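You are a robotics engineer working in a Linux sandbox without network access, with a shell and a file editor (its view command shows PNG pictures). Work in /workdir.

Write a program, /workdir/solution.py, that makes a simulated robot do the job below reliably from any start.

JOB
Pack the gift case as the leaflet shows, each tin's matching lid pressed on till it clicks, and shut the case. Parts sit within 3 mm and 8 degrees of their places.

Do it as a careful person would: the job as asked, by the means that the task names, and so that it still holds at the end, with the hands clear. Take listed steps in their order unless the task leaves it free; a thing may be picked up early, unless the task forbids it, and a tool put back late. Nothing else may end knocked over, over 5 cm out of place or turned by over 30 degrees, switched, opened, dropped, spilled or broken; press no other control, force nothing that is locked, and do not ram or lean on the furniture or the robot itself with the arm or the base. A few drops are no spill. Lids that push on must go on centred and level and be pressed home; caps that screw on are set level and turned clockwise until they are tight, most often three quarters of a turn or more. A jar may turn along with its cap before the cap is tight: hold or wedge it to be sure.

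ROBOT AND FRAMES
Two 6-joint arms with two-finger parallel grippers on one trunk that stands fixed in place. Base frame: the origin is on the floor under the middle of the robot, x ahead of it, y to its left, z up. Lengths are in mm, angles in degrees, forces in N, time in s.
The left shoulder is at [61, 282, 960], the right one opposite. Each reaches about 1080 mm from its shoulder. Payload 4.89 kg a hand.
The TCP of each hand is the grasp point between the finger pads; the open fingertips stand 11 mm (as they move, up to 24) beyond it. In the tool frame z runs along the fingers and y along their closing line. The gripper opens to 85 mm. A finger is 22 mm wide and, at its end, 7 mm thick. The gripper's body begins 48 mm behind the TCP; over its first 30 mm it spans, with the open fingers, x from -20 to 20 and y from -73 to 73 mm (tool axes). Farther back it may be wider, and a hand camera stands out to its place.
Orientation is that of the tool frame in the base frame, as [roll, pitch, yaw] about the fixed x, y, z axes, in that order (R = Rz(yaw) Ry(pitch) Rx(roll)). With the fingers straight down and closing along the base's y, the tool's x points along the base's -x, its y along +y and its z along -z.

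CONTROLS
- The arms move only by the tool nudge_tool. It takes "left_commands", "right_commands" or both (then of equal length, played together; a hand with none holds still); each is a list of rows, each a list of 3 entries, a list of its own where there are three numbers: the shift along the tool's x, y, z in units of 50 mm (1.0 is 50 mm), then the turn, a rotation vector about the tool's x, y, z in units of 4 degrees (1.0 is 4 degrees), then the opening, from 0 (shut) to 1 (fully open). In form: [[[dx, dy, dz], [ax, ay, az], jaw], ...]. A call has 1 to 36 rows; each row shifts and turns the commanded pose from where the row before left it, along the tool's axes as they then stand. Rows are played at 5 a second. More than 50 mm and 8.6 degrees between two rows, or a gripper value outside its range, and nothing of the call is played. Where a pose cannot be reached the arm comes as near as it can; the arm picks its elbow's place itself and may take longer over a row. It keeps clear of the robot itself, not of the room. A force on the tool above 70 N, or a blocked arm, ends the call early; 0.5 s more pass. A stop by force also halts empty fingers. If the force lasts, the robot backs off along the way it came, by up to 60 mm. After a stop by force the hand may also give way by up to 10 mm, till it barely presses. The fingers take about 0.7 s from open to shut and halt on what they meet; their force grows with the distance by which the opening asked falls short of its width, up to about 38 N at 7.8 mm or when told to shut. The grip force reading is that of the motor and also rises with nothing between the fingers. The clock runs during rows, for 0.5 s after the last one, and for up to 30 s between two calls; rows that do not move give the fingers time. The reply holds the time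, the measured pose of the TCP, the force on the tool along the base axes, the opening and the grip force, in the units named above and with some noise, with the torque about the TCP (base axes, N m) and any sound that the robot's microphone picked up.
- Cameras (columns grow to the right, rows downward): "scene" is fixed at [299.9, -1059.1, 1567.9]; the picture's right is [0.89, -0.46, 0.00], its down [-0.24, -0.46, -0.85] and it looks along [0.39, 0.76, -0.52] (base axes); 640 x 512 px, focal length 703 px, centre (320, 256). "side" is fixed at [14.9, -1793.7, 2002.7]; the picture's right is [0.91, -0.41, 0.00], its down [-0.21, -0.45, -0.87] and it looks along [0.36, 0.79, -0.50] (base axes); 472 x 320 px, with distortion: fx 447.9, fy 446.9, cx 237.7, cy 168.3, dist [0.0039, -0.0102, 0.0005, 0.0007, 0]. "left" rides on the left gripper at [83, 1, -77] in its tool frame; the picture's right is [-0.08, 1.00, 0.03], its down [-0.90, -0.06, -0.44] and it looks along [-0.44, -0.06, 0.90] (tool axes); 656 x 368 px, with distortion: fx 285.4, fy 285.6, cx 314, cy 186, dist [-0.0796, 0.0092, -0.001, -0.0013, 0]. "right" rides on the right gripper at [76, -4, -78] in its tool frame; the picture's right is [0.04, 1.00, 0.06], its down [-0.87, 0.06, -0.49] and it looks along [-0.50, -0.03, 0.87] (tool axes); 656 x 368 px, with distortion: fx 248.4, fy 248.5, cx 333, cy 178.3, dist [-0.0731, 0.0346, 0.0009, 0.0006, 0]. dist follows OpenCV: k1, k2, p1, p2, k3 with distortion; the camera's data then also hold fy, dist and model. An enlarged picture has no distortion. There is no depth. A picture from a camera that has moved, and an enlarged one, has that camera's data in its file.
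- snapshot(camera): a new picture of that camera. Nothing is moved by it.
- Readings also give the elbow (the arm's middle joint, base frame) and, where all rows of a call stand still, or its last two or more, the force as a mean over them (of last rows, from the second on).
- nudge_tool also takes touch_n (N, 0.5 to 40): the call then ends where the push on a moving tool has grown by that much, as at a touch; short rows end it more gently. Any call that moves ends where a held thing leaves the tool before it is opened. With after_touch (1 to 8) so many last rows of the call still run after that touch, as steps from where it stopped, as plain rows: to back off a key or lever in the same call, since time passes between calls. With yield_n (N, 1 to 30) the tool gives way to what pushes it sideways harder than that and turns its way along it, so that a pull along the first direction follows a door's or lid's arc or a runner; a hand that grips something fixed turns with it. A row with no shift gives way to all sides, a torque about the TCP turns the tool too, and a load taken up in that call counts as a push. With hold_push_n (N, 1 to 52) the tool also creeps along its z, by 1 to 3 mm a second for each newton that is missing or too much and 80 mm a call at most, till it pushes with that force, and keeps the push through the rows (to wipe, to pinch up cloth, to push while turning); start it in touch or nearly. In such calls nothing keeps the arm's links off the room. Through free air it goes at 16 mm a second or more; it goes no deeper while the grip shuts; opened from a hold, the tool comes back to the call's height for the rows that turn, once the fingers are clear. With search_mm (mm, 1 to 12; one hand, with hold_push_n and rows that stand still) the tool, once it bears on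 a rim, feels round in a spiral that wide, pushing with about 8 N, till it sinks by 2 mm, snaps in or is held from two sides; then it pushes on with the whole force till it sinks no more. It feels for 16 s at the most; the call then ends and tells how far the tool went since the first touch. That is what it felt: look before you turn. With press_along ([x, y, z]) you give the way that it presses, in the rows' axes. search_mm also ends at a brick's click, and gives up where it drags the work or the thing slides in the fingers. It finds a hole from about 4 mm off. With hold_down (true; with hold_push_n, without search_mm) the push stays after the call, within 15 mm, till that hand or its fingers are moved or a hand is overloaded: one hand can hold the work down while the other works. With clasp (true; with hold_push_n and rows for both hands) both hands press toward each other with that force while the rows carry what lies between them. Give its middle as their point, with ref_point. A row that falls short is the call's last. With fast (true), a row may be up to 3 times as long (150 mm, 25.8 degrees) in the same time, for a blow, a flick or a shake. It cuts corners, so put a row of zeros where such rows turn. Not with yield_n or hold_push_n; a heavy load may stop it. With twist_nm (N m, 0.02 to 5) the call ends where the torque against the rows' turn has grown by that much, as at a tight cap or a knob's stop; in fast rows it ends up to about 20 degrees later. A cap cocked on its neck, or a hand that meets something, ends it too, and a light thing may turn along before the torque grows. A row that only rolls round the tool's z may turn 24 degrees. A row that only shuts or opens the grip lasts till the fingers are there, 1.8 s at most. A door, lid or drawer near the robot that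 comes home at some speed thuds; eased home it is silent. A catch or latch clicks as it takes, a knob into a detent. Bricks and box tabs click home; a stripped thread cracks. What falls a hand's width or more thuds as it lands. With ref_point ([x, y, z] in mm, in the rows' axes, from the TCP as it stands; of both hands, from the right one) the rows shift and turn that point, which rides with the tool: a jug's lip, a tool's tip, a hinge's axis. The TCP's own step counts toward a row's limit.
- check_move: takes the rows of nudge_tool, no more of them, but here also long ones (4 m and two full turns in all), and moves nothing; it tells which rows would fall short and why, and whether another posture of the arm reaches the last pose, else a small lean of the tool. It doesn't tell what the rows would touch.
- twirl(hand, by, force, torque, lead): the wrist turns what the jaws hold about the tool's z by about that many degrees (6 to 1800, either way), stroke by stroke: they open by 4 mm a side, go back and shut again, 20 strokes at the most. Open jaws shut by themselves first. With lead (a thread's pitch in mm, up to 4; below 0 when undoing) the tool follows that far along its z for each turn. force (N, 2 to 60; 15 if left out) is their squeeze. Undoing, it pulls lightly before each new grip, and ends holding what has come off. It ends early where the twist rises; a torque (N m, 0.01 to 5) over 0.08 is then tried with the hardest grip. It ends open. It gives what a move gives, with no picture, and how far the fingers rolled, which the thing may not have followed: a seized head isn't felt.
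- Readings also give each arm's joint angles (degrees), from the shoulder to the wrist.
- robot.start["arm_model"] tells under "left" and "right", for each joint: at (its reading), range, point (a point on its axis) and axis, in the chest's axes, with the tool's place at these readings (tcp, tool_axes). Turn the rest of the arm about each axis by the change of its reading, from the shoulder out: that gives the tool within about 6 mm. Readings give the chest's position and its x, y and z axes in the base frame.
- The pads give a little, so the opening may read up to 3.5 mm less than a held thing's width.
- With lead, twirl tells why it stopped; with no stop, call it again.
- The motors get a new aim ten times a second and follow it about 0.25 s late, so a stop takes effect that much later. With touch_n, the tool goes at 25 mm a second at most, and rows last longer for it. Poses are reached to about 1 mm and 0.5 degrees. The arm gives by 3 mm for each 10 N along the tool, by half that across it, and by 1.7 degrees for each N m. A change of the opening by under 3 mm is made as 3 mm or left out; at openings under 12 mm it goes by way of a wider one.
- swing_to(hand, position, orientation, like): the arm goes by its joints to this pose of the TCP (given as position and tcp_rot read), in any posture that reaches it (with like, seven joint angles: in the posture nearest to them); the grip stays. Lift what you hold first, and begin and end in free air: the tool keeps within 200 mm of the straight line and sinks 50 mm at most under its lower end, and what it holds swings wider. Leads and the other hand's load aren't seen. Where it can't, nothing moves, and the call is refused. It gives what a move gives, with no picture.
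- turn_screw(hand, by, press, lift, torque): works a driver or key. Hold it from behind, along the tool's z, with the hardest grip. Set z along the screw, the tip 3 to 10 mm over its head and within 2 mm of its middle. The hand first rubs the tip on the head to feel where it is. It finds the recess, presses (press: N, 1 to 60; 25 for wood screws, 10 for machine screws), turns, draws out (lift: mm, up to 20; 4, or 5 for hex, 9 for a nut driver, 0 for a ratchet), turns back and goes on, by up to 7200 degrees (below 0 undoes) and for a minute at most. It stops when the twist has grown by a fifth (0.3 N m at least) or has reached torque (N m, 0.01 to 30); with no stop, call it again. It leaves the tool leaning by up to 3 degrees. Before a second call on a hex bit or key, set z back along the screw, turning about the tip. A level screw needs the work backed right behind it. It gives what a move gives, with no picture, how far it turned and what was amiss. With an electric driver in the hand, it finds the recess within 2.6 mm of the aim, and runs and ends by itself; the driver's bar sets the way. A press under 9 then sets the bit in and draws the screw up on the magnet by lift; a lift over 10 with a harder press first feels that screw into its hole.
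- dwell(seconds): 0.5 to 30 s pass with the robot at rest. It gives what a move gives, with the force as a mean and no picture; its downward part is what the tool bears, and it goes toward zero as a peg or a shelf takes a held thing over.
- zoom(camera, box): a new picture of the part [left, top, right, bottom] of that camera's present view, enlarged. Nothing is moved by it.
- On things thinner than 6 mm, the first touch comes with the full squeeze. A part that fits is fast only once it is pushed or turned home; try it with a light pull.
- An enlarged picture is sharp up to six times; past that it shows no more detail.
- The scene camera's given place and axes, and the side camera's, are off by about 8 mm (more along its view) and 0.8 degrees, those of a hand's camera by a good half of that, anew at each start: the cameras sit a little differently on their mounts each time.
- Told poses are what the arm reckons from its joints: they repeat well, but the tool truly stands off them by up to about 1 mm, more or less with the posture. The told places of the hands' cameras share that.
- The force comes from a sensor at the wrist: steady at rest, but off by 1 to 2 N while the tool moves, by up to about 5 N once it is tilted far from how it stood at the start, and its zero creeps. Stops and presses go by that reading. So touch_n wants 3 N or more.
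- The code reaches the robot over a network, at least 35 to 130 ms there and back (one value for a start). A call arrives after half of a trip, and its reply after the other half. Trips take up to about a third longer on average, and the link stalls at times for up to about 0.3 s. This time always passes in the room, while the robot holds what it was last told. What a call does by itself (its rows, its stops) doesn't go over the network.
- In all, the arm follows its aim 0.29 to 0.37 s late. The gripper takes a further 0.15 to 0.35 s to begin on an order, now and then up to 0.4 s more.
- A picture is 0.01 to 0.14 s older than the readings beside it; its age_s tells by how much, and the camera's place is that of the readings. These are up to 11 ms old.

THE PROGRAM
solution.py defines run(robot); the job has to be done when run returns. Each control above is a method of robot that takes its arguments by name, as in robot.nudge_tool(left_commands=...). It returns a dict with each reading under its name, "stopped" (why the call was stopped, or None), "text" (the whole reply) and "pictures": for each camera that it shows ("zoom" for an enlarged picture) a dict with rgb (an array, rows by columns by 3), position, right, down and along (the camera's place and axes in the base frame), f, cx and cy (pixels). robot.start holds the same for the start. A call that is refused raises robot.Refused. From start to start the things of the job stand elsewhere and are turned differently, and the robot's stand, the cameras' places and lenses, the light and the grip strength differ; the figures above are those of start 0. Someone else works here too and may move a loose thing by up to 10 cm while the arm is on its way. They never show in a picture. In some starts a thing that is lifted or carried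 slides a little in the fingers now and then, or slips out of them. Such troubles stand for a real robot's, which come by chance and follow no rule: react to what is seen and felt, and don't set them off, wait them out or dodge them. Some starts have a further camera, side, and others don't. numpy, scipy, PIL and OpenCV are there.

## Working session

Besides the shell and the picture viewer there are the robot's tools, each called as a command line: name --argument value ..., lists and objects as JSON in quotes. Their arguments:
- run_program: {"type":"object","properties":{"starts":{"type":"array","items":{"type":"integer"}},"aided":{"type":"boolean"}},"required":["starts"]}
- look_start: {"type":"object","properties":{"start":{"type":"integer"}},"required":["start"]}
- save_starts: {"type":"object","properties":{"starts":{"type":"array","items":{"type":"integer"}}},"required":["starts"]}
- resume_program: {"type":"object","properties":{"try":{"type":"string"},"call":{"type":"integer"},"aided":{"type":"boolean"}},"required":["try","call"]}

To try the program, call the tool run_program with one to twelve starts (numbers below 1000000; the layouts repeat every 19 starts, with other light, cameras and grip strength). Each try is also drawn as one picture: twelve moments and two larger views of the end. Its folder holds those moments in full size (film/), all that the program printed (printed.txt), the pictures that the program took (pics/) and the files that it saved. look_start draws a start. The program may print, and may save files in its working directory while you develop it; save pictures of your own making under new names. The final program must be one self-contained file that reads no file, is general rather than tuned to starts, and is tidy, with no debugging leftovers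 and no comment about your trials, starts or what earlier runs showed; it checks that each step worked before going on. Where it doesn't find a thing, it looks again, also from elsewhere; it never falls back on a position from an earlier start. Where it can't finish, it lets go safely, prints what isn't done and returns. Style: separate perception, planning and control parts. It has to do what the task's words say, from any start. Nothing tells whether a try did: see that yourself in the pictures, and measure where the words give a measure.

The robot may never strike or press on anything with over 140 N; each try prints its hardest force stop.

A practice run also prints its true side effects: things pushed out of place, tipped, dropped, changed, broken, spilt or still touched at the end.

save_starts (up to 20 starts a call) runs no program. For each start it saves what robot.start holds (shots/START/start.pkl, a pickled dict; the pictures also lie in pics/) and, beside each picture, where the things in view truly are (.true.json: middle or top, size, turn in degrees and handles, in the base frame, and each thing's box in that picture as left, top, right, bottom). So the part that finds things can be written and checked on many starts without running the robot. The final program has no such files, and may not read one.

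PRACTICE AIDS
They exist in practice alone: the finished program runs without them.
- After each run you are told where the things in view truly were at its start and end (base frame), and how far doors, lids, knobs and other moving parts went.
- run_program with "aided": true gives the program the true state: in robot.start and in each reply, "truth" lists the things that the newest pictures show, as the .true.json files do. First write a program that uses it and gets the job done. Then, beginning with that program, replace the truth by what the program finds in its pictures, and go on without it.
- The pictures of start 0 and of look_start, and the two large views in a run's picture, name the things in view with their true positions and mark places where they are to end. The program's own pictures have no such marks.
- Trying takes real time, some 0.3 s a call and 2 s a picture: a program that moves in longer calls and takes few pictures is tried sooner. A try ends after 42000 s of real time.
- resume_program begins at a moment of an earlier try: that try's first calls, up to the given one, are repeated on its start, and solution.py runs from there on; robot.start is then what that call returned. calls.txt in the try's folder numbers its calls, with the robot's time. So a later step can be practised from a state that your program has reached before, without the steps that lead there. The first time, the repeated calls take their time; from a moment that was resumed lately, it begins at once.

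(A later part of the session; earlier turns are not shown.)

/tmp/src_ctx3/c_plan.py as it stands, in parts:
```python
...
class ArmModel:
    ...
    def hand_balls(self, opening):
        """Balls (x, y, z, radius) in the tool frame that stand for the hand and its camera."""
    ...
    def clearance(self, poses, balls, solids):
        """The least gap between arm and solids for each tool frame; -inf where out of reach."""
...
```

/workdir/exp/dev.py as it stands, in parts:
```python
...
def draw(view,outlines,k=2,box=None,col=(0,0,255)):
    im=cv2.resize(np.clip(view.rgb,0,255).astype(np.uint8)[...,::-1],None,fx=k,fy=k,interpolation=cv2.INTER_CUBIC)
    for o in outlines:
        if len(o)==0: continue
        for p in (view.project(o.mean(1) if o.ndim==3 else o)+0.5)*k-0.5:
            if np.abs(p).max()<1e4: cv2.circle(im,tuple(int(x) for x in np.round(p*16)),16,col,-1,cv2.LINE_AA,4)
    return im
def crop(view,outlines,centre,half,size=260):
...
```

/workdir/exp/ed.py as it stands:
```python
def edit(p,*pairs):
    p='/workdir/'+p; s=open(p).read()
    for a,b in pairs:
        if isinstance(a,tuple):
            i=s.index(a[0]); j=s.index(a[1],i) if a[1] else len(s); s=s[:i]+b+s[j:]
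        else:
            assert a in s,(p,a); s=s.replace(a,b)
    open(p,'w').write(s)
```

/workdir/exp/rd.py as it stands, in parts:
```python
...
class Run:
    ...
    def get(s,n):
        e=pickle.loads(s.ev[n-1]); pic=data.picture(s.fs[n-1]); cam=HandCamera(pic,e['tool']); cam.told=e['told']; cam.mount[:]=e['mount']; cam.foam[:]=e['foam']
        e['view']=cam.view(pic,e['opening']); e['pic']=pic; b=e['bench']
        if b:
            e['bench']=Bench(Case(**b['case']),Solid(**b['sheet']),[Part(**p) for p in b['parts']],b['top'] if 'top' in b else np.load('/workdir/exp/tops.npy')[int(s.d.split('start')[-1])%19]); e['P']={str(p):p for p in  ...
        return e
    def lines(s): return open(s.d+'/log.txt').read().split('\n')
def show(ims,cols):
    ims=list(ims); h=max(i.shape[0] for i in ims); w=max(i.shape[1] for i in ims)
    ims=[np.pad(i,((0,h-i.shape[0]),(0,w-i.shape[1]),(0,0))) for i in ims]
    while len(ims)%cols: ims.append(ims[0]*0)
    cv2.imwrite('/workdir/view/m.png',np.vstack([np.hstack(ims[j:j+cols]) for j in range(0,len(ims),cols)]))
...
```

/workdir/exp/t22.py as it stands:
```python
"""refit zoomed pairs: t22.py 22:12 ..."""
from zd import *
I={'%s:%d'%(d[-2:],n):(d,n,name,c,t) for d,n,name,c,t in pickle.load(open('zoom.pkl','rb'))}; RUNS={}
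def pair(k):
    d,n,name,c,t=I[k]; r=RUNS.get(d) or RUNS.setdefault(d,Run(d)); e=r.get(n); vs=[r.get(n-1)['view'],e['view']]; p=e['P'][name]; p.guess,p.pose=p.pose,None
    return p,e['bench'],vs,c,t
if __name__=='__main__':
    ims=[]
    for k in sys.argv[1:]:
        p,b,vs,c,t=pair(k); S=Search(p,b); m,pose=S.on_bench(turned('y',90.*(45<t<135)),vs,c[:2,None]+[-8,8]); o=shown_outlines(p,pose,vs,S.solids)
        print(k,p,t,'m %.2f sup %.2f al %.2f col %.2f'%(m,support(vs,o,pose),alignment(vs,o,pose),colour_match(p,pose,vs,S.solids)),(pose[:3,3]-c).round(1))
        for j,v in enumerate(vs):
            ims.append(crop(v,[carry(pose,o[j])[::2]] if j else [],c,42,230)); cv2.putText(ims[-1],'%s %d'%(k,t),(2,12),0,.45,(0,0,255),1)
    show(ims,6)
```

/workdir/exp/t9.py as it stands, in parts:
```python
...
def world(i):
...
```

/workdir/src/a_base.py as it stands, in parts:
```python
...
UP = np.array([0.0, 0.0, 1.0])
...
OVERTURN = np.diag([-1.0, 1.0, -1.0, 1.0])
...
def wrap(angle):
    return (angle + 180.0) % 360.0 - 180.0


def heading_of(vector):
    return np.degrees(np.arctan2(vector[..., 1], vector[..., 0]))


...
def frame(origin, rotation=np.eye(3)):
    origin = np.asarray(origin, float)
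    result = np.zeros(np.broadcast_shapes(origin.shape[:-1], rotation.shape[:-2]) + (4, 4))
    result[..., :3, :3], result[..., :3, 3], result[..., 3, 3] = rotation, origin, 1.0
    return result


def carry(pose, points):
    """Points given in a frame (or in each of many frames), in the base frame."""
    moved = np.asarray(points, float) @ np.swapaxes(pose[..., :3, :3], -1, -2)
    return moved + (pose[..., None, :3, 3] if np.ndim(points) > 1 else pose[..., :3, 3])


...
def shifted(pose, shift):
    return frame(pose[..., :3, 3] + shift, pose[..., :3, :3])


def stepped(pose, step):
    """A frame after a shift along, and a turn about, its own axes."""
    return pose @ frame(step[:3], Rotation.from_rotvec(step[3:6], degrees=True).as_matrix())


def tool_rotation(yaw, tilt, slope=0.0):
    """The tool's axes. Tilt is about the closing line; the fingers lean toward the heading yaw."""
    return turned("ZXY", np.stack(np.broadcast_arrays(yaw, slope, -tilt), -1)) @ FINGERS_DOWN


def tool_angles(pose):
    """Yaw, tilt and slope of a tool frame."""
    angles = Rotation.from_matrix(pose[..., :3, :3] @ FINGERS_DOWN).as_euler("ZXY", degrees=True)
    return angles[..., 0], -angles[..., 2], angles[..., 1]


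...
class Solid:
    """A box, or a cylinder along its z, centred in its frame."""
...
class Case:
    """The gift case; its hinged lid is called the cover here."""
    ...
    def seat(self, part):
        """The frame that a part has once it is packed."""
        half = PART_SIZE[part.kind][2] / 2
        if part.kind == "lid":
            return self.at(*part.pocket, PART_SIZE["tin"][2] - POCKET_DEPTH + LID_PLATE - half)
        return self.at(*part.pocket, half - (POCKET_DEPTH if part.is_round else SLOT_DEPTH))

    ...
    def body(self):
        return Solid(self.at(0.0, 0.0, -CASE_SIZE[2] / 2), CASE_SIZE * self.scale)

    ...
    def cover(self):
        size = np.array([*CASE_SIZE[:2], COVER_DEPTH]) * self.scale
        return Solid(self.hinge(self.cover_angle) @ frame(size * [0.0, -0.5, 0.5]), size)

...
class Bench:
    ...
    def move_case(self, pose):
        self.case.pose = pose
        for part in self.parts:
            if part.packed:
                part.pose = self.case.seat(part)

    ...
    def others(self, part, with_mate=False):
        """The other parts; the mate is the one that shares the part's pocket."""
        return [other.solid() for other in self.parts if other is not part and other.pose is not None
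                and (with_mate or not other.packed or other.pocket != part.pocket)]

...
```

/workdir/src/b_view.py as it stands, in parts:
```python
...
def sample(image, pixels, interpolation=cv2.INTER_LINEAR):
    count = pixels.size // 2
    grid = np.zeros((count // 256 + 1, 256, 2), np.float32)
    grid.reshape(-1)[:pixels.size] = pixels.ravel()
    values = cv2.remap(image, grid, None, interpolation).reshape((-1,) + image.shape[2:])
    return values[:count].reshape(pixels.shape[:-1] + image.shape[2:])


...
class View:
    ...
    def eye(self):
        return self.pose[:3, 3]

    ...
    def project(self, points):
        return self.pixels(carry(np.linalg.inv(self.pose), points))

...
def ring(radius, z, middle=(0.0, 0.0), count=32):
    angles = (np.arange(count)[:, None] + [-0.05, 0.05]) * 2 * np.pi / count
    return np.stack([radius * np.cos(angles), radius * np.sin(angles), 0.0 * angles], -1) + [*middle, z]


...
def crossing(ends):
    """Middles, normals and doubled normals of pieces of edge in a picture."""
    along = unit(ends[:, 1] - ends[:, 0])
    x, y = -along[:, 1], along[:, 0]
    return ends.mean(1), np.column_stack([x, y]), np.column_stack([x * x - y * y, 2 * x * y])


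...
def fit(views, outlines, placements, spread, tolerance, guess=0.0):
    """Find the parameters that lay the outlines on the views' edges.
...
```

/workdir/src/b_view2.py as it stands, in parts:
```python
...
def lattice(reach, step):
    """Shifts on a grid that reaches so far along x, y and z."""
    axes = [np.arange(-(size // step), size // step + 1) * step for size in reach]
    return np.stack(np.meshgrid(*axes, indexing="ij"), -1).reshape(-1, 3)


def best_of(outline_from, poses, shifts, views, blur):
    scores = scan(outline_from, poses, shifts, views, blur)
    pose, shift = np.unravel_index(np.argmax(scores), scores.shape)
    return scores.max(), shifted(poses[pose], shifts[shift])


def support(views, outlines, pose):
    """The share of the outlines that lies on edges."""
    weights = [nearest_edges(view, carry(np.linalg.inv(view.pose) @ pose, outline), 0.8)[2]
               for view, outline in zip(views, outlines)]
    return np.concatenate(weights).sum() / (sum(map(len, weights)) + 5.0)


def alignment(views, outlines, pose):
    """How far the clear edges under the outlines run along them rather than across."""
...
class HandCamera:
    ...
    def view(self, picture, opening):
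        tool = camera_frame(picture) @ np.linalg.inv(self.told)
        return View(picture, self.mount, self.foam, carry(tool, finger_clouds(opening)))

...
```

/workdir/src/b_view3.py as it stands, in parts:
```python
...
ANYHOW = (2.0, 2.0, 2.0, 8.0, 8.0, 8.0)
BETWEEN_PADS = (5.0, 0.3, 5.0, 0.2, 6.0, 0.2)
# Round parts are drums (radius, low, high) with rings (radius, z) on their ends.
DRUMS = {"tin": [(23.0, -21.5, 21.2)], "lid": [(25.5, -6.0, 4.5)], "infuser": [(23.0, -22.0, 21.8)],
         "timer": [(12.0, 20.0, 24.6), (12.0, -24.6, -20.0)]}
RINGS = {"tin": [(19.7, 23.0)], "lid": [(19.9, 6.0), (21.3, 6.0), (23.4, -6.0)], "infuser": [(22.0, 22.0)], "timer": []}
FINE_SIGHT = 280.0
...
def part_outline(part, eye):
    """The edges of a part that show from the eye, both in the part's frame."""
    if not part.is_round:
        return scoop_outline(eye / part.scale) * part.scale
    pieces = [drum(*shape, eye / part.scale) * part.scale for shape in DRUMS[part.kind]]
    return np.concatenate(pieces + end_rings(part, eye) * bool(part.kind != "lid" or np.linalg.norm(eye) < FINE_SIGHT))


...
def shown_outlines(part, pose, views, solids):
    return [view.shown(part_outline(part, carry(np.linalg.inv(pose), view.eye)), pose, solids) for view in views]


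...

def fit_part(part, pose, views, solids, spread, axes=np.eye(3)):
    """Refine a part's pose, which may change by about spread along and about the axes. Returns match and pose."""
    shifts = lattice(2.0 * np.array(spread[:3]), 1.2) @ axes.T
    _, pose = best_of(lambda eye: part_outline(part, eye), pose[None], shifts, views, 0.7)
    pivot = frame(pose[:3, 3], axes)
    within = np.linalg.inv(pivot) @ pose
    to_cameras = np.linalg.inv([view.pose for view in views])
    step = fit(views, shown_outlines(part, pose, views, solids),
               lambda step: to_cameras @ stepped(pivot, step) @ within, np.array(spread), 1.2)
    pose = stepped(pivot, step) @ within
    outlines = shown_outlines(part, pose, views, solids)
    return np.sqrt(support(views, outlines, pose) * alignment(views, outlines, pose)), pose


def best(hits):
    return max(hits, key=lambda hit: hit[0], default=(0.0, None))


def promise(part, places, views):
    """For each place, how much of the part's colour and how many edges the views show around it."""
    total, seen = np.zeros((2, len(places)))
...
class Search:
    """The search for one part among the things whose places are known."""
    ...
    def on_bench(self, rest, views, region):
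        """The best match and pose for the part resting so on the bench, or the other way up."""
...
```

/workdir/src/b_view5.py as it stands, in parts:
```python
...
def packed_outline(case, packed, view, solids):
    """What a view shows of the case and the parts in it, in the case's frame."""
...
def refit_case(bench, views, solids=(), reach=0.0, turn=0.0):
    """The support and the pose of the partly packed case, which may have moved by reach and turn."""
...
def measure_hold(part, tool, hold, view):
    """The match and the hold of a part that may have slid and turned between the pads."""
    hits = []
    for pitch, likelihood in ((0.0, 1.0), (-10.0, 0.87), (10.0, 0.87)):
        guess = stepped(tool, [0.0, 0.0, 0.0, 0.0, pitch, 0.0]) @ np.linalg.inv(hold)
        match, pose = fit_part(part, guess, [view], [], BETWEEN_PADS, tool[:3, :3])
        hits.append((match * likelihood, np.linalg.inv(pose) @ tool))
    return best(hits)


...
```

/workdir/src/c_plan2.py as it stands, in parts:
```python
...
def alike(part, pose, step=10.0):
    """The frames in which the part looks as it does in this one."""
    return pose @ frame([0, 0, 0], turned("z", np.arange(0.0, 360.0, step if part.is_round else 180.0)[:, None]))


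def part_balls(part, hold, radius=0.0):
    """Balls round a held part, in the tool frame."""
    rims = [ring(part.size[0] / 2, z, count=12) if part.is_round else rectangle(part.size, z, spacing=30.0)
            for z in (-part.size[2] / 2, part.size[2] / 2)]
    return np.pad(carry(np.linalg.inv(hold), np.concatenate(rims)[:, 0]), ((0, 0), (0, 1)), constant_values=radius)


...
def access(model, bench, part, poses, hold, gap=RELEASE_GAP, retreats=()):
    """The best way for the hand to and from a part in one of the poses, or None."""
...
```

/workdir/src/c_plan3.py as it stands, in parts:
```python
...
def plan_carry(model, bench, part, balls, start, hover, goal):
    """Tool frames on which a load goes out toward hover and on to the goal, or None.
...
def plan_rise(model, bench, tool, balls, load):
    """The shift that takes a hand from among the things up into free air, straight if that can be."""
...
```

```bash
cd /workdir && for s in 21 24; do grep -B9 -A0 "does not go into" runs/018_start$s/log.txt | tail -$((s==21?10:21)) | cut -c1-118 | sed 's/stopped in row/stop/; s/  */ /g'; grep "TAKE steel" runs/018_start$s/log.txt | sed 's/  */ /g'; done; for k in case "seen review" "seen check_part" hold; do echo $k: $(grep -h "^[0-9/]* $k" runs/018_start2[0124]/log.txt | grep -o ' 0\.[0-9][0-9] \[' | tr -d ' [' | sort -n | awk '{a[NR]=$1} END{for(i=1;i<=14;i++)printf "%s ",a[i]; print "med",a[int(NR/2)],NR}'); done; grep -B2 "case is not" runs/018_start22/log.txt
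```

```text
628/192 case 0.52 [-0.6 0.1 -0.1] 0.02
629/192 l 6 [761. 9.5 823.3] F [-0.3 -0.4 -1.3] w 42.90 
630/193 hold steel infuser 0.54 [-0.2 -0.2 0.5] [ 0.1 -0.2 -0.1]
630/193 case 0.55 [ 0.1 -0. 0. ] 0.01
631/193 l 3 touch=6.0 [761.5 10.6 815.4] F [-0.3 -0.6 -1.4] w 42.90 
632/193 l 2 [761.6 9.6 815.7] F [-0.1 0.3 -1.5] w 42.90 
633/193 l 2 [761.5 9.7 815.6] F [-0.1 0.3 -1.6] w 42.90 
634/193 l 14 touch=6.0 [761.8 9.8 810.1] F [ 0. 0.3 -0.6] w 42.90 stop 6 (left hand): the force on t
635/193 l 3 [760.8 9.4 823.3] F [ 0. 0.4 -1.7] w 42.90 
635/193 TROUBLE it does not go into its place
116/42 TAKE steel infuser left [641.6 233.1 754.9] [-10. 30. 0.] way [ 0. 0. 71.1] to [655.4 214.6 759.7] cost 53
609/187 TAKE steel infuser left [672.5 240. 755.7] [-119.6 -60. 0. ] way [ 0. 0. 62.1] to [766.7 17.1 790.1] cost 75
656/199 TAKE steel infuser right [ 708.3 -118.8 755.1] [ 9.7 -0. 0. ] way [ 0. 0. 62.] to [769.7 14.7 787.7] cost 31
450/126 r 2 [ 891.5 -121.7 812.5] F [ 0.5 1. -1.9] w 42.80 
451/126 r 14 touch=6.0 [ 892. -120.9 806.9] F [ 0.7 0. -0.8] w 42.80 stop 6 (right hand): the force 
452/126 r 3 [ 891.4 -120.9 819.5] F [ 0.3 0.5 -2.7] w 42.80 
453/126 r 5 [ 891.2 -122. 821.4] F [ 0.5 -0.1 -1.7] w 42.80 
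454/127 hold steel infuser 0.53 [ 0.1 -0.1 0.3] [ 0. 0.8 -0. ]
454/127 case 0.50 [0.1 0.3 0.2] -0.01
455/127 r 3 touch=6.0 [ 891.4 -120.6 812.8] F [ 0. 0.5 -1.6] w 42.80 
456/127 r 14 touch=6.0 [ 891.5 -120.5 806.6] F [0.1 0.9 0.5] w 42.80 stop 6 (right hand): the force on 
457/127 r 3 [ 891.1 -120.4 820.8] F [ 0.4 0.2 -2. ] w 42.80 
457/127 TROUBLE it does not go into its place
--
535/146 r 5 [ 893.5 -127.6 818.9] F [ 0. -0.6 -0.7] w 43.70 
536/147 hold steel infuser 0.56 [-0. -0. -0.2] [-0. 0.2 -0. ]
536/147 case 0.50 [0. 0. 0.] 0.07
537/147 r 3 touch=6.0 [ 894.5 -126.5 809.9] F [-0.2 -0.9 -0.7] w 43.70 
538/147 r 2 [ 894.5 -126.6 809.8] F [ 0.1 -0.7 -0.6] w 43.70 
539/147 r 2 [ 894.5 -126.6 810.8] F [ 0.3 -0.8 -0.6] w 43.70 
540/147 r 2 [ 894.5 -126.6 810.8] F [ 0.6 -0.7 -0.6] w 43.70 
541/147 r 14 touch=6.0 [ 894.1 -126.4 803.8] F [-0.2 -0.8 -0.1] w 43.70 stop 6 (right hand): the force 
542/147 r 3 [ 894.2 -126.5 818.2] F [-0.5 -0.5 -1.2] w 43.70 
542/147 TROUBLE it does not go into its place
147/56 TAKE steel infuser left [606.1 -2.1 749.3] [-29.3 30. 0. ] way [ 0. 0. 60.4] to [649.3 -80.7 754.2] cost 53
436/122 TAKE steel infuser right [666.3 -56.7 750.4] [-134.1 -60. 0. ] way [ 0. 0. 62.7] to [ 895.1 -128.4 785. ] cost 78
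480/133 TAKE steel infuser right [644.7 15. 750.6] [30. -0. 0.] way [ 0. 0. 62.] to [ 896.8 -132.5 782.9] cost 32
498/137 TAKE steel infuser right [ 893.2 -132.4 756.2] [-66.5 -0. 0. ] way [ 0. 0. 56.5] to [ 896.7 -132.2 782.9] cost 48
521/142 TAKE steel infuser right [ 894.4 -128.7 756.2] [-66.3 -0. 0. ] way [ 0. 0. 56.5] to [ 895.8 -132. 782.9] cost 34
563/153 TAKE steel infuser right [649.6 19.1 750.5] [30. -0. 0.] way [ 0. 0. 62.] to [ 896. -130.6 782.8] cost 32
case: 0.24 0.45 0.45 0.46 0.46 0.47 0.48 0.49 0.49 0.50 0.50 0.50 0.51 0.51 med 0.65 115
seen review: 0.06 0.23 0.43 0.45 0.45 0.45 0.45 0.45 0.46 0.47 0.47 0.48 0.48 0.48 med 0.56 112
seen check_part: 0.02 0.09 0.13 0.14 0.15 0.25 0.28 0.30 0.33 0.35 0.36 0.37 0.37 0.38 med 0.60 243
hold: 0.40 0.40 0.41 0.41 0.41 0.42 0.44 0.45 0.45 0.46 0.46 0.46 0.47 0.49 med 0.59 90
289/107 hold yellow tin 0.61 [ 1.4  0.2 -2.5] [-0.   0.2  0. ]
289/107 case 0.24 [-0.5 -0.2  0. ] 0.05
289/107 TROUBLE the case is not where it should be
```

```bash
cd /workdir/exp && export OMP_NUM_THREADS=1 OPENBLAS_NUM_THREADS=1 && cat > t25.py <<'E'
"""believed minus true case pose along a run"""
from rd import *
import re
for name in sys.argv[1:]:
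    r=Run(name); E=[pickle.loads(e) for e in r.ev]; out=[]
    for l in r.lines():
        m=re.match(r'\d+/(\d+) case (\S+)',l)
        if not m or int(m[1])>=len(E): continue
        n=int(m[1]); c=Case(**E[n]['bench']['case']); t=[t for t in E[n-1]['truth'] or [] if t['name']=='gift case']
        if t: t=t[0]; out.append('%d%s%s %.0f,%.0f,%.1f %.1f°'%(n,E[n-1]['side'][0],(E[n-1]['load'] or ' REV').split()[-1][:3],*(c.pose[:2,3]-t['centre'][:2]),c.top-t['foot_top_z'][1],wrap(heading_of(c.pose[:3,0])-t['yaw'])))
    print(name,'scale %.3f'%(c.scale*408/sum(t['size'][:2])),' | '.join(out))
E
python t25.py 018_start24 018_start21; python - <<'E'
from rd import *
ims=[]
for name,n in (('018_start24',127),('018_start24',135),('018_start21',193),('018_start22',107)):
    e=Run(name).get(n); b=e['bench']; v=e['view']; p=e['P'][e['load']]; held=Solid(e['tool']@np.linalg.inv(e['hold']),p.size+3,p.is_round)
    m,pose=refit_case(b,[v],[held]); b.move_case(pose); o=packed_outline(b.case,[p for p in b.parts if p.packed],v,[held])
    ims.append(draw(v,[carry(pose,o)],1.5)[:,130:830])
show(ims,2)
E
```

```text
018_start24 scale 0.996 65rtin 0,1,-0.9 0.5° | 72rtin -0,1,-0.9 0.5° | 76rtin 0,2,-0.9 0.5° | 80rtin 1,2,-0.7 0.6° | 84rtin 1,2,-0.7 0.5° | 88rlid 1,2,-0.7 0.4° | 92rlid 1,2,-0.7 0.3° | 102rREV 2,2,-0.7 0.4° | 105rlid 1,2,-0.8 0.4° | 109rlid 1,2,-0.8 0.5° | 113rlid 0,1,-0.7 0.6° | 117rsco 0,1,-0.4 0.5° | 121rtim 0,1,-0.3 0.6° | 125rinf 1,1,-0.2 0.6° | 126rinf 0,1,0.1 0.6° | 127rinf 1,1,0.2 0.6° | 133rREV 1,1,0.2 0.6° | 136rinf 1,1,0.2 0.5° | 140rinf 1,1,0.2 -0.3° | 141rinf 1,1,0.2 -0.3° | 145rinf 0,2,0.2 -0.1° | 146rinf 0,2,0.2 -0.0° | 147rinf 0,2,0.2 0.0° | 153rREV 1,1,0.1 -0.0° | 156rinf 1,2,0.2 -0.1° | 159rREV 2,1,0.1 -0.0°
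018_start21 scale 0.998 63ltin -1,-0,1.1 0.2° | 64ltin -0,-0,0.9 0.2° | 65ltin -0,-0,0.8 0.2° | 69ltin 1,-1,0.7 0.2° | 73ltin -0,-1,0.7 0.2° | 77ltin -0,-1,0.7 0.1° | 81ltin -0,-1,0.5 0.2° | 85ltin -0,-1,0.5 0.1° | 93lREV 0,-1,0.7 0.1° | 93lREV 0,-1,0.7 0.1° | 96llid -0,-1,0.7 0.0° | 100llid -0,-1,0.8 0.1° | 134rlid 0,-1,1.1 0.0° | 135rlid 1,-1,1.0 -0.1° | 136rlid 1,-2,1.0 -0.0° | 137rlid 2,-1,1.0 -0.1° | 138rlid 1,-2,1.0 0.0° | 144lREV 1,-1,1.1 -0.1° | 144lREV 1,-1,1.1 -0.1° | 167lREV 1,-1,1.3 -0.2° | 170rlid 1,-1,1.4 -0.2° | 174rlid 0,-1,1.6 -0.1° | 178rlid 0,-1,1.6 -0.2° | 182lsco -0,-0,1.8 -0.3° | 186ltim -0,-1,1.8 -0.3° | 190linf -0,-1,1.9 -0.3° | 191linf -0,-1,1.9 -0.2° | 192linf -1,-1,1.8 -0.2° | 193linf -1,-1,1.8 -0.2° | 199lREV 0,-1,1.9 -0.4° | 202rinf 1,-2,1.7 -0.3° | 203rinf 0,-1,1.7 -0.2° | 206lREV 1,-1,1.8 -0.4°Traceback (most recent call last):
  File "<stdin>", line 4, in <module>
KeyError: None
```

View /workdir/view/m.png

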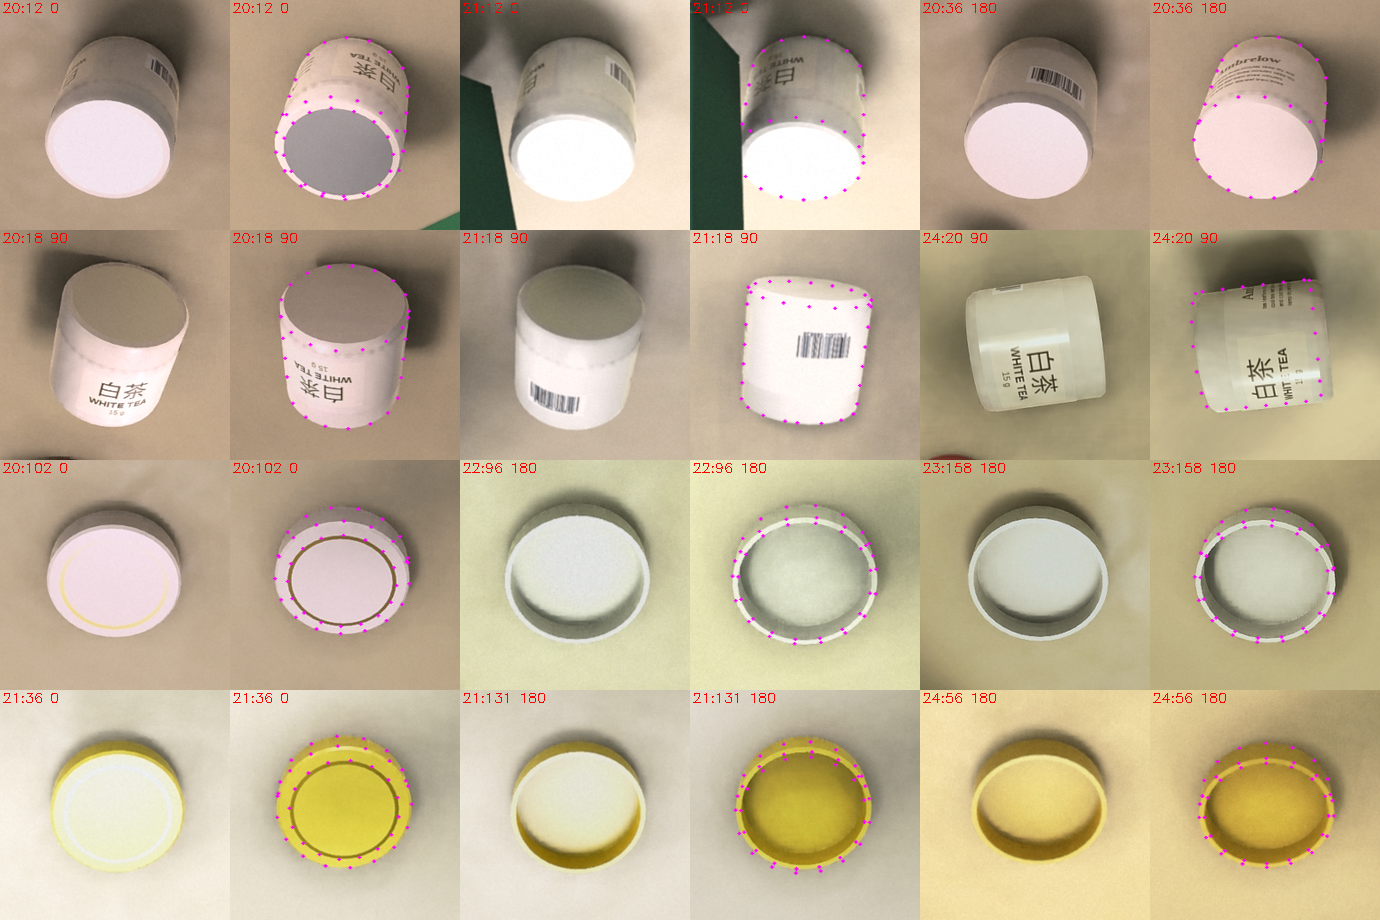

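```bash
cd /workdir && sed -n '/^436\/122 TAKE/,/^450/p;/^480\/133 TAKE/,/^535/p' runs/018_start24/log.txt | grep -v "^[0-9/]*     . [0-9]* \[" | cut -c1-110 | sed 's/stopped in row/stop/; s/  */ /g; s/steel infuser//; s/(right.*//' | head -48; cd exp; python - <<'E'
from rd import *
r=Run('018_start24')
for n in (124,125,126,127,135,136,137,139,140,141,142,145,147):
    e=r.get(n); t=[t for t in e['truth'] if 'infuser' in t['name']][0]; nx=pickle.loads(r.ev[n])
    print(n,t['centre'],t['tilt'],e['load'] and (e['tool']@np.linalg.inv(e['hold']))[:3,3].round(1),np.round(tool_angles(e['tool'])))
E
```

```text
436/122 TAKE  right [666.3 -56.7 750.4] [-134.1 -60. 0. ] way [ 0. 0. 62.7] to [ 895.1 -1
439/123 seen check_part  0.49 [-1. -0.8 -0. ] [-0.4 0. 0. ]
440/123 r 14 touch=6.0 [645. -78.9 754.5] F [ 2.4 -2.6 -2.3] w 59.20 
441/124 seen check_part  0.50 [-0.2 0.1 -0.1] [-0. 0. 0.]
445/125 hold  0.53 [-4.9 0. 7. ] [ 0. 0.8 -0. ]
445/125 case 0.46 [ 0.4 -0.1 0.2] 0.05
447/126 hold  0.51 [ 0.1 0. -0.6] [ 0. -0.1 -0. ]
447/126 case 0.46 [-0.2 -0.2 0.2] 0.01
448/126 r 3 touch=6.0 [ 891.7 -121.6 812.8] F [ 0.5 0.4 -1.9] w 42.80 
480/133 TAKE  right [644.7 15. 750.6] [30. -0. 0.] way [ 0. 0. 62.] to [ 896.8 -132.5 782.9]
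483/134 seen check_part  0.48 [-1.3 1.1 -0.1] [0. 0. 0.]
485/134 r 14 touch=6.0 [643.9 16. 777. ] F [-0.3 -0.9 -0.5] w 60.50 
486/135 seen check_part  0.52 [-0.2 0.2 -0.1] [0. 0. 0.]
490/136 hold  0.60 [-2.4 -0.1 2.4] [ 0. -1. 0.]
490/136 case 0.55 [-0.1 0.3 0. ] -0.03
491/136 r 6 touch=6.0 [ 895.5 -132.7 808.6] F [ 0.2 -0.8 -0.3] w 42.80 
495/136 r 14 touch=6.0 [ 895.4 -132.3 782.9] F [-0.1 -0.9 0.6] w 42.80 stop 14 
498/137 seen check_part  0.49 [-3.4 -0.2 -0. ] [0. 0. 0.]
498/137 TAKE  right [ 893.2 -132.4 756.2] [-66.5 -0. 0. ] way [ 0. 0. 56.5] to [ 896.7 -1
501/138 seen check_part  0.50 [ 1.2 1.1 -0. ] [0. 0. 0.]
503/138 r 13 touch=6.0 [ 894.2 -131.3 783.5] F [-0.5 -0.3 -0.9] w 59.60 
504/139 seen check_part  0.53 [ 0.3 -0.2 -0. ] [ 0. 0. -0.]
507/140 hold  0.56 [-3.3 0. 2.8] [-0. -0.4 -0. ]
507/140 case 0.52 [-0.9 0.3 0. ] 0.13
508/140 r 3 touch=6.0 [ 894.2 -128.8 810.8] F [-0.3 -1. -0.9] w 43.70 
510/140 r 14 touch=6.0 [ 894.3 -128.9 803.9] F [ 0. -0.9 -0.2] w 43.70 stop 6 
513/141 hold  0.55 [-0.5 -0.1 0.5] [-0. 0.8 -0. ]
513/141 case 0.51 [ 0.2 -0.2 0. ] 0.04
514/141 r 3 touch=6.0 [ 893.8 -127.5 810.7] F [ 0.1 -0.5 -0.4] w 43.70 
518/141 r 14 touch=6.0 [ 894.7 -128.5 783.5] F [-0.4 -0.3 0. ] w 43.70 stop 14 
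521/142 seen check_part  0.50 [-1.4 3.3 -0. ] [0. 0. 0.]
521/142 TAKE  right [ 894.4 -128.7 756.2] [-66.3 -0. 0. ] way [ 0. 0. 56.5] to [ 895.8 -1
523/143 seen check_part  0.51 [-0.1 0.1 -0. ] [0. 0. 0.]
525/143 r 13 touch=6.0 [ 894.1 -128.5 783.1] F [-0.5 -0.5 -0.7] w 59.60 
526/144 seen check_part  0.52 [-0.1 -0.3 -0. ] [0. 0. 0.]
529/145 hold  0.57 [-3.8 0. 3.3] [-0. -0.9 -0. ]
529/145 case 0.51 [ 0.1 1.4 -0. ] 0.17
531/146 hold  0.57 [0.3 0. 0.1] [-0. -0.1 -0. ]
531/146 case 0.50 [0.1 0.3 0. ] 0.10
532/146 r 3 touch=6.0 [ 894.3 -126.7 810.6] F [ 0.2 -1.3 -1. ] w 43.70 
533/146 r 14 touch=6.0 [ 894.8 -126.7 804.1] F [-0.6 -1.6 0.6] w 43.70 stop 6 
124 [667.0, -58.0, 751.0] 90 None [-134.  -60.    0.]
125 [896.0, -132.0, 804.0] 0 [ 895.7 -131.7  804.2] [-66.  30.  -0.]
126 [893.0, -125.0, 791.0] 1 [ 896.8 -132.1  787.7] [-66.  31.   0.]
127 [893.0, -127.0, 792.0] 0 [ 896.1 -132.9  789. ] [-66.  31.   0.]
135 [644.0, 15.0, 750.0] 0 None [30. -0. -0.]
136 [897.0, -134.0, 805.0] 0 [ 896.5 -133.2  804.5] [14.  0.  0.]
137 [895.0, -134.0, 756.0] 0 None [13. -1.  0.]
139 [895.0, -134.0, 756.0] 0 None [-66.   0.  -0.]
140 [897.0, -134.0, 789.0] 1 [ 896.7 -132.2  788.4] [-66.  -0.   0.]
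141 [894.0, -131.0, 792.0] 1 [ 895.6 -131.9  788.7] [-66.  -1.  -0.]
142 [895.0, -131.0, 756.0] 0 None [-67.   1.   0.]
145 [896.0, -134.0, 788.0] 0 [ 895.8 -132.   788.5] [-66.  -0.   0.]
147 [894.0, -130.0, 792.0] 1 [ 894.7 -130.7  788.4] [-66.  -1.  -0.]
```

```bash
cd /workdir/exp && export OMP_NUM_THREADS=1 OPENBLAS_NUM_THREADS=1 && cat > t26.py <<'E'
"""hold errors (tool frame x,z) before and after measure_hold, first hover picture of each carry"""
from rd import *
import os
from collections import defaultdict
def holds_data(pats):
    for d in sorted(sum((glob.glob('/workdir/runs/'+p) for p in pats),[])):
        r=Run(os.path.basename(d)); E=[pickle.loads(e) for e in r.ev]
        for n in range(2,len(E)+1):
            if E[n-1]['load'] and not E[n-2]['load'] and E[n-1]['truth']:
                e=r.get(n); p=e['P'][e['load']]; pose=e['tool']@np.linalg.inv(e['hold'])
                t=min([t for t in e['truth'] if t['name'].endswith(p.kind)],key=lambda t:np.linalg.norm(t['centre']-pose[:3,3]),default=None)
                if t and t['tilt']<45 and np.linalg.norm(t['centre']-pose[:3,3])<15: yield '%s:%d'%(d[14:17]+d.split('start')[-1],n),e,p,carry(np.linalg.inv(e['tool']),t['centre'])
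if __name__=='__main__':
    D=defaultdict(list)
    for k,e,p,c in holds_data(sys.argv[1:]):
        m,h=measure_hold(p,e['tool'],e['hold'],e['view']); a=np.linalg.inv(e['hold'])[:3,3]-c; b=np.linalg.inv(h)[:3,3]-c
        D[p.kind].append(np.r_[m,a[::2],b[::2]])
        if max(np.abs(a).max(),np.abs(b).max())>2.2: print(k,p,'%.2f'%m,a[::2].round(1),b[::2].round(1),end=' | ')
    for k,v in D.items(): v=np.array(v); print('\n',k,len(v),'min m %.2f'%v[:,0].min(),'median',np.median(v,0).round(1)[1:],'mad',(1.5*np.median(np.abs(v-np.median(v,0)),0)).round(1)[1:],end='')
E
python t26.py '015_*' '016_*' '018_*'; echo; python - <<'E'
from t22 import *
def al(v,o,pose):
    m,_,d=crossing(v.project(carry(pose,o))); return np.sum(sample(v.edges,m)[:,:2]*d,1).clip(0,12).mean()
for k in '22:12 23:18 24:131 20:52'.split():
    p,b,vs,c,t=pair(k); m,pose=Search(p,b).on_bench(np.eye(3),vs,c[:2,None]+[-8,8])
    if pose[2,2]<0: pose=pose@OVERTURN
    print(k,' '.join('%.1f'%np.mean([al(v,ring(r,22)*p.scale,pose) for v in vs]) for r in np.arange(21,24.1,.25)))
E
```

```text
0160:47 green lid 0.57 [-0.2 -1. ] [-3.3  3. ] | 01612:19 yellow tin 0.63 [-0.3 -6.8] [0.  0.7] | 01612:59 green lid 0.67 [-2.9  1.6] [ 0.6 -2.1] | 01612:72 steel infuser 0.57 [-0.8 -0.3] [-2.3  0.9] | 0162:27 green tin 0.64 [-1.1 -4.8] [-0.8 -0.8] | 0162:31 white lid 0.56 [-0.7 -0.3] [-4.  3.] | 0162:35 blue lid 0.58 [-0.5 -0.3] [-3.2  1.8] | 0162:51 wooden scoop 0.41 [-0.3 -1.7] [ 0.9 -4.8] | 01820:107 white lid 0.59 [-0.4 -0.2] [-4.1  3.3] | 01820:169 white lid 0.41 [0.8 1.8] [-3.6  3.1] | 01820:174 white lid 0.47 [-0.1  2.9] [-1.5  1.2] | 01820:199 white lid 0.49 [0.5 2.2] [-0.6  0.1] | 01820:224 white lid 0.48 [-0.5  2. ] [-4.1  3.7] | 01820:273 white lid 0.49 [-1.6  2.2] [-0.9  0.1] | 01820:299 white lid 0.47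 [-0.7  2.5] [-1.1  0.1] | 01820:304 blue lid 0.59 [-0.3 -0.1] [-3.2  2.8] | 01821:63 white tin 0.59 [ 0.8 -2.5] [ 0.5 -3.6] | 01821:73 blue tin 0.67 [ 1.4 -6.8] [-0.5 -0.6] | 01821:81 red tin 0.69 [-0.4 -5.1] [-0.4 -0.4] | 01821:96 white lid 0.57 [-0.6 -0.4] [-3.7  2.8] | 01821:100 blue lid 0.62 [-0.7 -1.5] [-3.4  2.1] | 01821:174 red lid 0.62 [-0.7 -1.5] [ 0.2 -2.4] | 01821:190 steel infuser 0.67 [ 0.5 -1.6] [-2.6  1.3] | 01822:163 yellow lid 0.55 [-0.7  0. ] [-2.6  3.3] | 01822:167 red lid 0.56 [-0.2  0.7] [-1.7  2.6] | 01824:105 yellow lid 0.56 [-1.1  0.8] [-2.7  3.9] | 01824:113 green lid 0.51 [-1.5  0.5] [-4.5  3.2] | 01824:125 steel infuser 0.53 [ 0.2 -0.4] [-4.6  6.6] | 01824:136 steel infuser 0.60 [0.3 0.5] [-2.1  3. ] | 01824:140 steel infuser 0.56 [1.8 0.6] [-1.5  3.4] | 01824:145 steel infuser 0.57 [ 1.9 -0.5] [-1.9  2.8] | 01824:156 steel infuser 0.57 [0.2 0.4] [-2.3  2.7] | 
 tin 44 min m 0.45 median [-0.3 -0.5 -0.2 -0.3] mad [0.6 1.1 0.7 1. ]
 lid 39 min m 0.41 median [-0.5 -0.3 -1.5  1.1] mad [0.8 1.  1.4 2.5]
 scoop 7 min m 0.41 median [-0.1 -0.9  0.4 -0.3] mad [0.4 1.3 0.8 0.4]
 timer 5 min m 0.43 median [ 0.5 -0.3  0.4 -0. ] mad [0.3 0.7 0.5 0.3]
 infuser 10 min m 0.53 median [ 0.4 -0.4 -2.   2. ] mad [0.5 1.  0.7 1.8]
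22:12 0.6 2.4 5.3 7.8 8.9 8.4 6.6 5.7 6.2 5.7 3.7 1.4 0.4
23:18 0.8 2.4 5.6 8.8 9.6 9.5 8.5 8.3 7.9 5.9 3.4 1.2 0.3
24:131 2.0 2.9 6.1 7.8 8.5 8.8 8.4 7.9 7.5 5.9 4.0 2.3 1.4
20:52 2.1 3.8 6.4 8.4 8.7 8.0 7.4 7.4 6.7 4.9 2.7 1.2 0.5
```

```bash
cd /workdir/exp && export OMP_NUM_THREADS=1 OPENBLAS_NUM_THREADS=1 && python - <<'E'
from ed import edit
edit('src/b_view3.py',('BETWEEN_PADS = (5.0, 0.3, 5.0,','BETWEEN_PADS = (0.8, 0.3, 5.0,'),
(('def fit_part(','\n\ndef best('),'''def fit_part(part, pose, views, solids, spread, axes=np.eye(3)):
    """Refine a part's pose, which may change by about spread along and about the axes. Returns match and pose.

    The outline may swell or shrink a little, since edges that lie close together are easily mixed up.
    """
    shifts = lattice(2.0 * np.array(spread[:3]), 1.2) @ axes.T
    _, pose = best_of(lambda eye: part_outline(part, eye), pose[None], shifts, views, 0.7)
    pivot = frame(pose[:3, 3], axes)
    within = np.linalg.inv(pivot) @ pose
    to_cameras = np.linalg.inv([view.pose for view in views])

    def placed(step):
        return stepped(pivot, step) @ within @ np.diag([1.0 + step[6], 1.0 + step[6], 1.0, 1.0])

    step = fit(views, shown_outlines(part, pose, views, solids), lambda step: to_cameras @ placed(step),
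               np.array([*spread, SWELLING * part.is_round]), 1.2)
    outlines = shown_outlines(part, placed(step), views, solids)
    match = np.sqrt(support(views, outlines, placed(step)) * alignment(views, outlines, placed(step)))
    return match, stepped(pivot, step) @ within
'''),('# Round parts are drums','SWELLING = 0.025\n# Round parts are drums'))
edit('src/b_view5.py',('''    hits = []
    for pitch,''','''    yaw, _, slope = tool_angles(tool)
    hits = []
    for pitch,'''),('BETWEEN_PADS, tool[:3, :3])','BETWEEN_PADS, tool_rotation(yaw, 0.0, slope))'),('may have slid and turned','may have slid down and turned'))
E
python t26.py '015_*' '016_*' '018_*'
```

```text
01612:19 yellow tin 0.63 [-0.3 -6.8] [0.  0.7] | 01612:31 white lid 0.59 [-1.7 -0.7] [-2.7  0.2] | 01612:59 green lid 0.60 [-2.9  1.6] [-1.5  0.7] | 01612:72 steel infuser 0.57 [-0.8 -0.3] [-2.2  0.8] | 0162:27 green tin 0.64 [-1.1 -4.8] [-1.2 -0.4] | 0162:51 wooden scoop 0.41 [-0.3 -1.7] [ 0.3 -3.2] | 01820:174 white lid 0.47 [-0.1  2.9] [-1.9  1.7] | 01820:199 white lid 0.50 [0.5 2.2] [ 2.5 -4. ] | 01820:224 white lid 0.48 [-0.5  2. ] [ 1.1 -2.9] | 01820:273 white lid 0.49 [-1.6  2.2] [ 0.1 -1.4] | 01820:299 white lid 0.47 [-0.7  2.5] [ 1.1 -2.2] | 01821:63 white tin 0.54 [ 0.8 -2.5] [ 2.4 -6.1] | 01821:73 blue tin 0.67 [ 1.4 -6.8] [-0.9 -0.1] | 01821:81 red tin 0.69 [-0.4 -5.1] [-0.4 -0.4] | 01824:105 yellow lid 0.56 [-1.1  0.8] [-2.3  2.1] | 01824:113 green lid 0.51 [-1.5  0.5] [-3.   1.6] | 
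 tin 44 min m 0.47 median [-0.3 -0.5 -0.3 -0. ] mad [0.6 1.1 0.8 0.8]
 lid 39 min m 0.39 median [-0.5 -0.3 -1.2  0.2] mad [0.8 1.  1.  0.8]
 scoop 7 min m 0.41 median [-0.1 -0.9  0.3 -0.6] mad [0.4 1.3 0.3 0.6]
 timer 5 min m 0.43 median [ 0.5 -0.3 -0.5  1.1] mad [0.3 0.7 0.5 0.6]
 infuser 10 min m 0.52 median [ 0.4 -0.4 -0.8  0.8] mad [0.5 1.  0.9 1.5]
```

```bash
cd /workdir/exp && export OMP_NUM_THREADS=1 OPENBLAS_NUM_THREADS=1 && rm -f ../view/m.png && python - <<'E'
from rd import *
ims=[]
for name,n in (('018_start21',63),('018_start24',113),('018_start20',199),('016_start12',31),('018_start24',105)):
    e=Run(name).get(n); v=e['view']; p=e['P'][e['load']]; m,h=measure_hold(p,e['tool'],e['hold'],v); pose=e['tool']@np.linalg.inv(h)
    ims.append(crop(v,[carry(pose,shown_outlines(p,pose,[v],[])[0])],pose[:3,3],40,280))
e=Run('018_start22').get(107); b=e['bench']; v=e['view']; p=e['P'][e['load']]; held=Solid(e['tool']@np.linalg.inv(e['hold']),p.size+3,p.is_round)
o=packed_outline(b.case,[p for p in b.parts if p.packed],v,[held]); ims.append(cv2.resize(draw(v,[carry(b.case.pose,o)],1)[:,110:560],(280,229),interpolation=cv2.INTER_AREA))
show(ims,3)
E
```

```text
(no output)
```

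View /workdir/view/m.png

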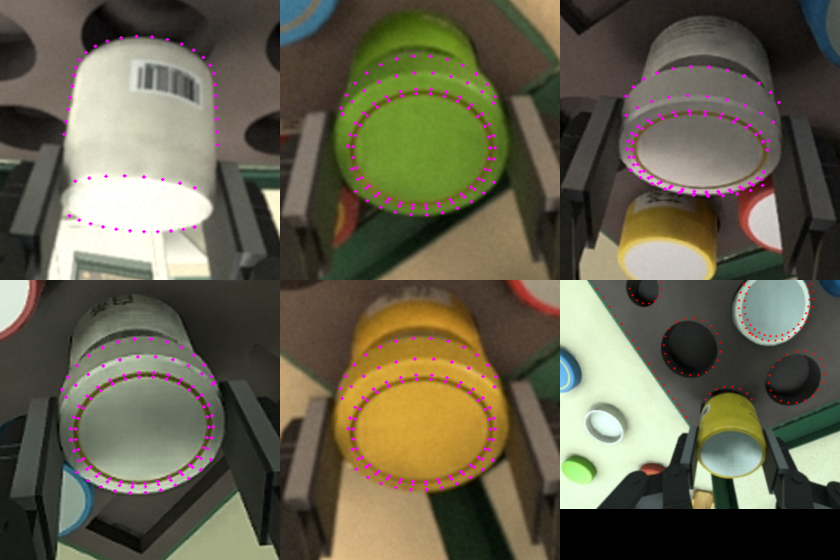

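```bash
cd /workdir/exp && export OMP_NUM_THREADS=1 OPENBLAS_NUM_THREADS=1 && python - <<'E'
from ed import edit
edit('src/b_view3.py',('[(19.9, 6.0), (21.3, 6.0), (23.4, -6.0)]','[(20.6, 6.0), (23.4, -6.0)]'))
E
python t26.py '015_*' '016_*' '018_*'; echo; python - <<'E'
from rd import *
for name in ('018_start20','018_start22','018_start23','016_start0','016_start2','016_start12'):
    r=Run(name); E=[pickle.loads(e) for e in r.ev]; last=None; print(name,end=': ')
    for n,e in enumerate(E,1):
        t=[t for t in e['truth'] or [] if t['name']=='gift case']
        if not t: continue
        c=np.r_[t[0]['centre'][:2],t[0]['yaw']]
        if last is not None and np.abs(c-last).sum()>1: print(n,E[n-2]['load'],(c-last).astype(int),'tilt',np.round(tool_angles(E[n-2]['tool'])[:2]),end=' | ')
        last=c
    print()
E
```

```text
01612:19 yellow tin 0.63 [-0.3 -6.8] [0.  0.7] | 01612:59 green lid 0.62 [-2.9  1.6] [-1.5  0.7] | 01612:72 steel infuser 0.57 [-0.8 -0.3] [-2.2  0.8] | 0162:27 green tin 0.64 [-1.1 -4.8] [-1.2 -0.4] | 0162:51 wooden scoop 0.41 [-0.3 -1.7] [ 0.3 -3.2] | 01820:169 white lid 0.40 [0.8 1.8] [-0.7  4.4] | 01820:174 white lid 0.41 [-0.1  2.9] [-2.   2.7] | 01820:199 white lid 0.53 [0.5 2.2] [ 2.1 -2.9] | 01820:224 white lid 0.49 [-0.5  2. ] [ 1.  -2.4] | 01820:249 white lid 0.68 [0.  1.5] [ 1.  -2.2] | 01820:273 white lid 0.51 [-1.6  2.2] [ 0.1 -1. ] | 01820:299 white lid 0.47 [-0.7  2.5] [ 1.  -1.8] | 01821:63 white tin 0.54 [ 0.8 -2.5] [ 2.4 -6.1] | 01821:73 blue tin 0.67 [ 1.4 -6.8] [-0.9 -0.1] | 01821:81 red tin 0.69 [-0.4 -5.1] [-0.4 -0.4] | 
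 tin 44 min m 0.47 median [-0.3 -0.5 -0.3 -0. ] mad [0.6 1.1 0.8 0.8]
 lid 39 min m 0.40 median [-0.5 -0.3 -0.6 -0.2] mad [0.8 1.  0.8 1. ]
 scoop 7 min m 0.41 median [-0.1 -0.9  0.3 -0.6] mad [0.4 1.3 0.3 0.6]
 timer 5 min m 0.43 median [ 0.5 -0.3 -0.5  1.1] mad [0.3 0.7 0.5 0.6]
 infuser 10 min m 0.52 median [ 0.4 -0.4 -0.8  0.8] mad [0.5 1.  0.9 1.5]
018_start20: 56 white tin [1 0 1] tilt [-13.   0.] | 
018_start22: 107 None [ 0 -3 -1] tilt [10.  0.] | 260 None [ 1 -5 -2] tilt [20. -5.] | 
018_start23: 295 None [2 4 1] tilt [149. -19.] | 
016_start0: 
016_start2: 
016_start12: 
```

```bash
cd /workdir/exp && export OMP_NUM_THREADS=1 OPENBLAS_NUM_THREADS=1 && ./lg 018_start22 "TAKE yellow tin" 13 all | cut -c1-100; python - <<'E'
from rd import *
import t9
r=Run('018_start22'); a=r.get(106); e=r.get(107); b=e['bench']; p=e['P'][e['load']]; m=t9.world(3)[1][e['side']]; m.camera=e['told']
balls=np.vstack([m.hand_balls(e['opening']),part_balls(p,e['hold'])]); hover=shifted(a['tool'],plan_rise(m,b,a['tool'],balls,p))
place=access(m,b,p,alike(p,shifted(b.case.seat(p),3*UP)),e['hold'])
P=plan_carry(m,b,p,balls,a['tool'],hover,place.hover)
print(P[::2,:3,3].round().astype(int).tolist())
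for n,s in (('body',[b.case.body()]),('cover',[b.case.cover()]),('parts',b.others(p,True))): print(n,m.clearance(P,balls,s).round().astype(int))
print([(t['centre'],t['yaw']) for n in (103,104,105,106,107) for t in r.get(n)['truth'] if t['name']=='gift case'],[n for n in range(100,108) if any(t['name']=='gift case' for t in pickle.loads(r.ev[n-1])['truth'])])
E
```

```text
280/104 TAKE yellow tin left [675.9 435.9 756.8] [ 9.8 -0. 0. ] way [ 0. 0. 114.4] to [838.6 69.3 78
281/104 l 2 [800.5 214.7 895.7] F [-0.1 0.6 -0.7] w 63.30 
282/104 l 10 [676.5 435.3 896.4] F [0.5 0.5 0.2] w 63.30 
283/105 seen check_part yellow tin 0.63 [-0.5 0.2 -0. ] [ 0. 0. -0.]
284/105 l 24 touch=6.0 [676.4 435.6 782. ] F [ 0.8 0.3 -0.9] w 63.30 
285/106 seen check_part yellow tin 0.68 [-0.4 0.5 -0.1] [0. 0. 0.]
286/106 l 2 [676.5 435.6 782.2] F [ 0.7 0.9 -0.8] w 46.50 
287/106 l 36 [840.5 189.3 847.2] F [ 0.5 1.2 -0.3] w 46.50 
288/106 l 12 [838.5 68.2 823.2] F [ 0.5 0.3 -1.4] w 46.50 
289/107 hold yellow tin 0.61 [ 1.4 0.2 -2.5] [-0. 0.2 0. ]
289/107 case 0.24 [-0.5 -0.2 0. ] 0.05
289/107 TROUBLE the case is not where it should be
289/107 WITHDRAW
[[676, 436, 795], [676, 436, 808], [676, 436, 810], [676, 436, 807], [676, 436, 809], [696, 418, 797], [715, 400, 797], [735, 382, 797], [754, 364, 797], [774, 346, 797], [793, 329, 797], [813, 311, 797], [832, 293, 797], [842, 271, 825], [842, 244, 849], [841, 217, 849], [841, 190, 849], [841, 163, 845], [840, 136, 844], [840, 109, 824], [840, 82, 824]]
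body [125 131 131 132 132 130 131 131 131 116 107  98  90  83  76  69  63  56  50  44  38  33  28  23  18  19  14  38  38  38  38  38  38  38  34  34  34  34  14  14  14  14]
cover [269 272 273 273 273 272 272 272 273 258 246 235 224 212 200 189 177 163 150 136 123 110  97  84  71  66  59  62  60  57  55  53  50  48  44  41  39  36  27  25  22  20]
parts [46 46 46 46 46 46 46 46 46 41 36 30 29 31 36 42 48 55 64 56 48 40 33 29 25 31 23 19 14 14 14 14 14 16 14 12 13 16 19 27 38 49]
[([794.0, 146.0, 748.0], -101.0), ([794.0, 146.0, 748.0], -101.0), ([794.0, 146.0, 748.0], -101.0), ([794.0, 146.0, 748.0], -101.0), ([794.0, 143.0, 748.0], -102.0)] [100, 101, 102, 103, 104, 105, 106, 107]
```

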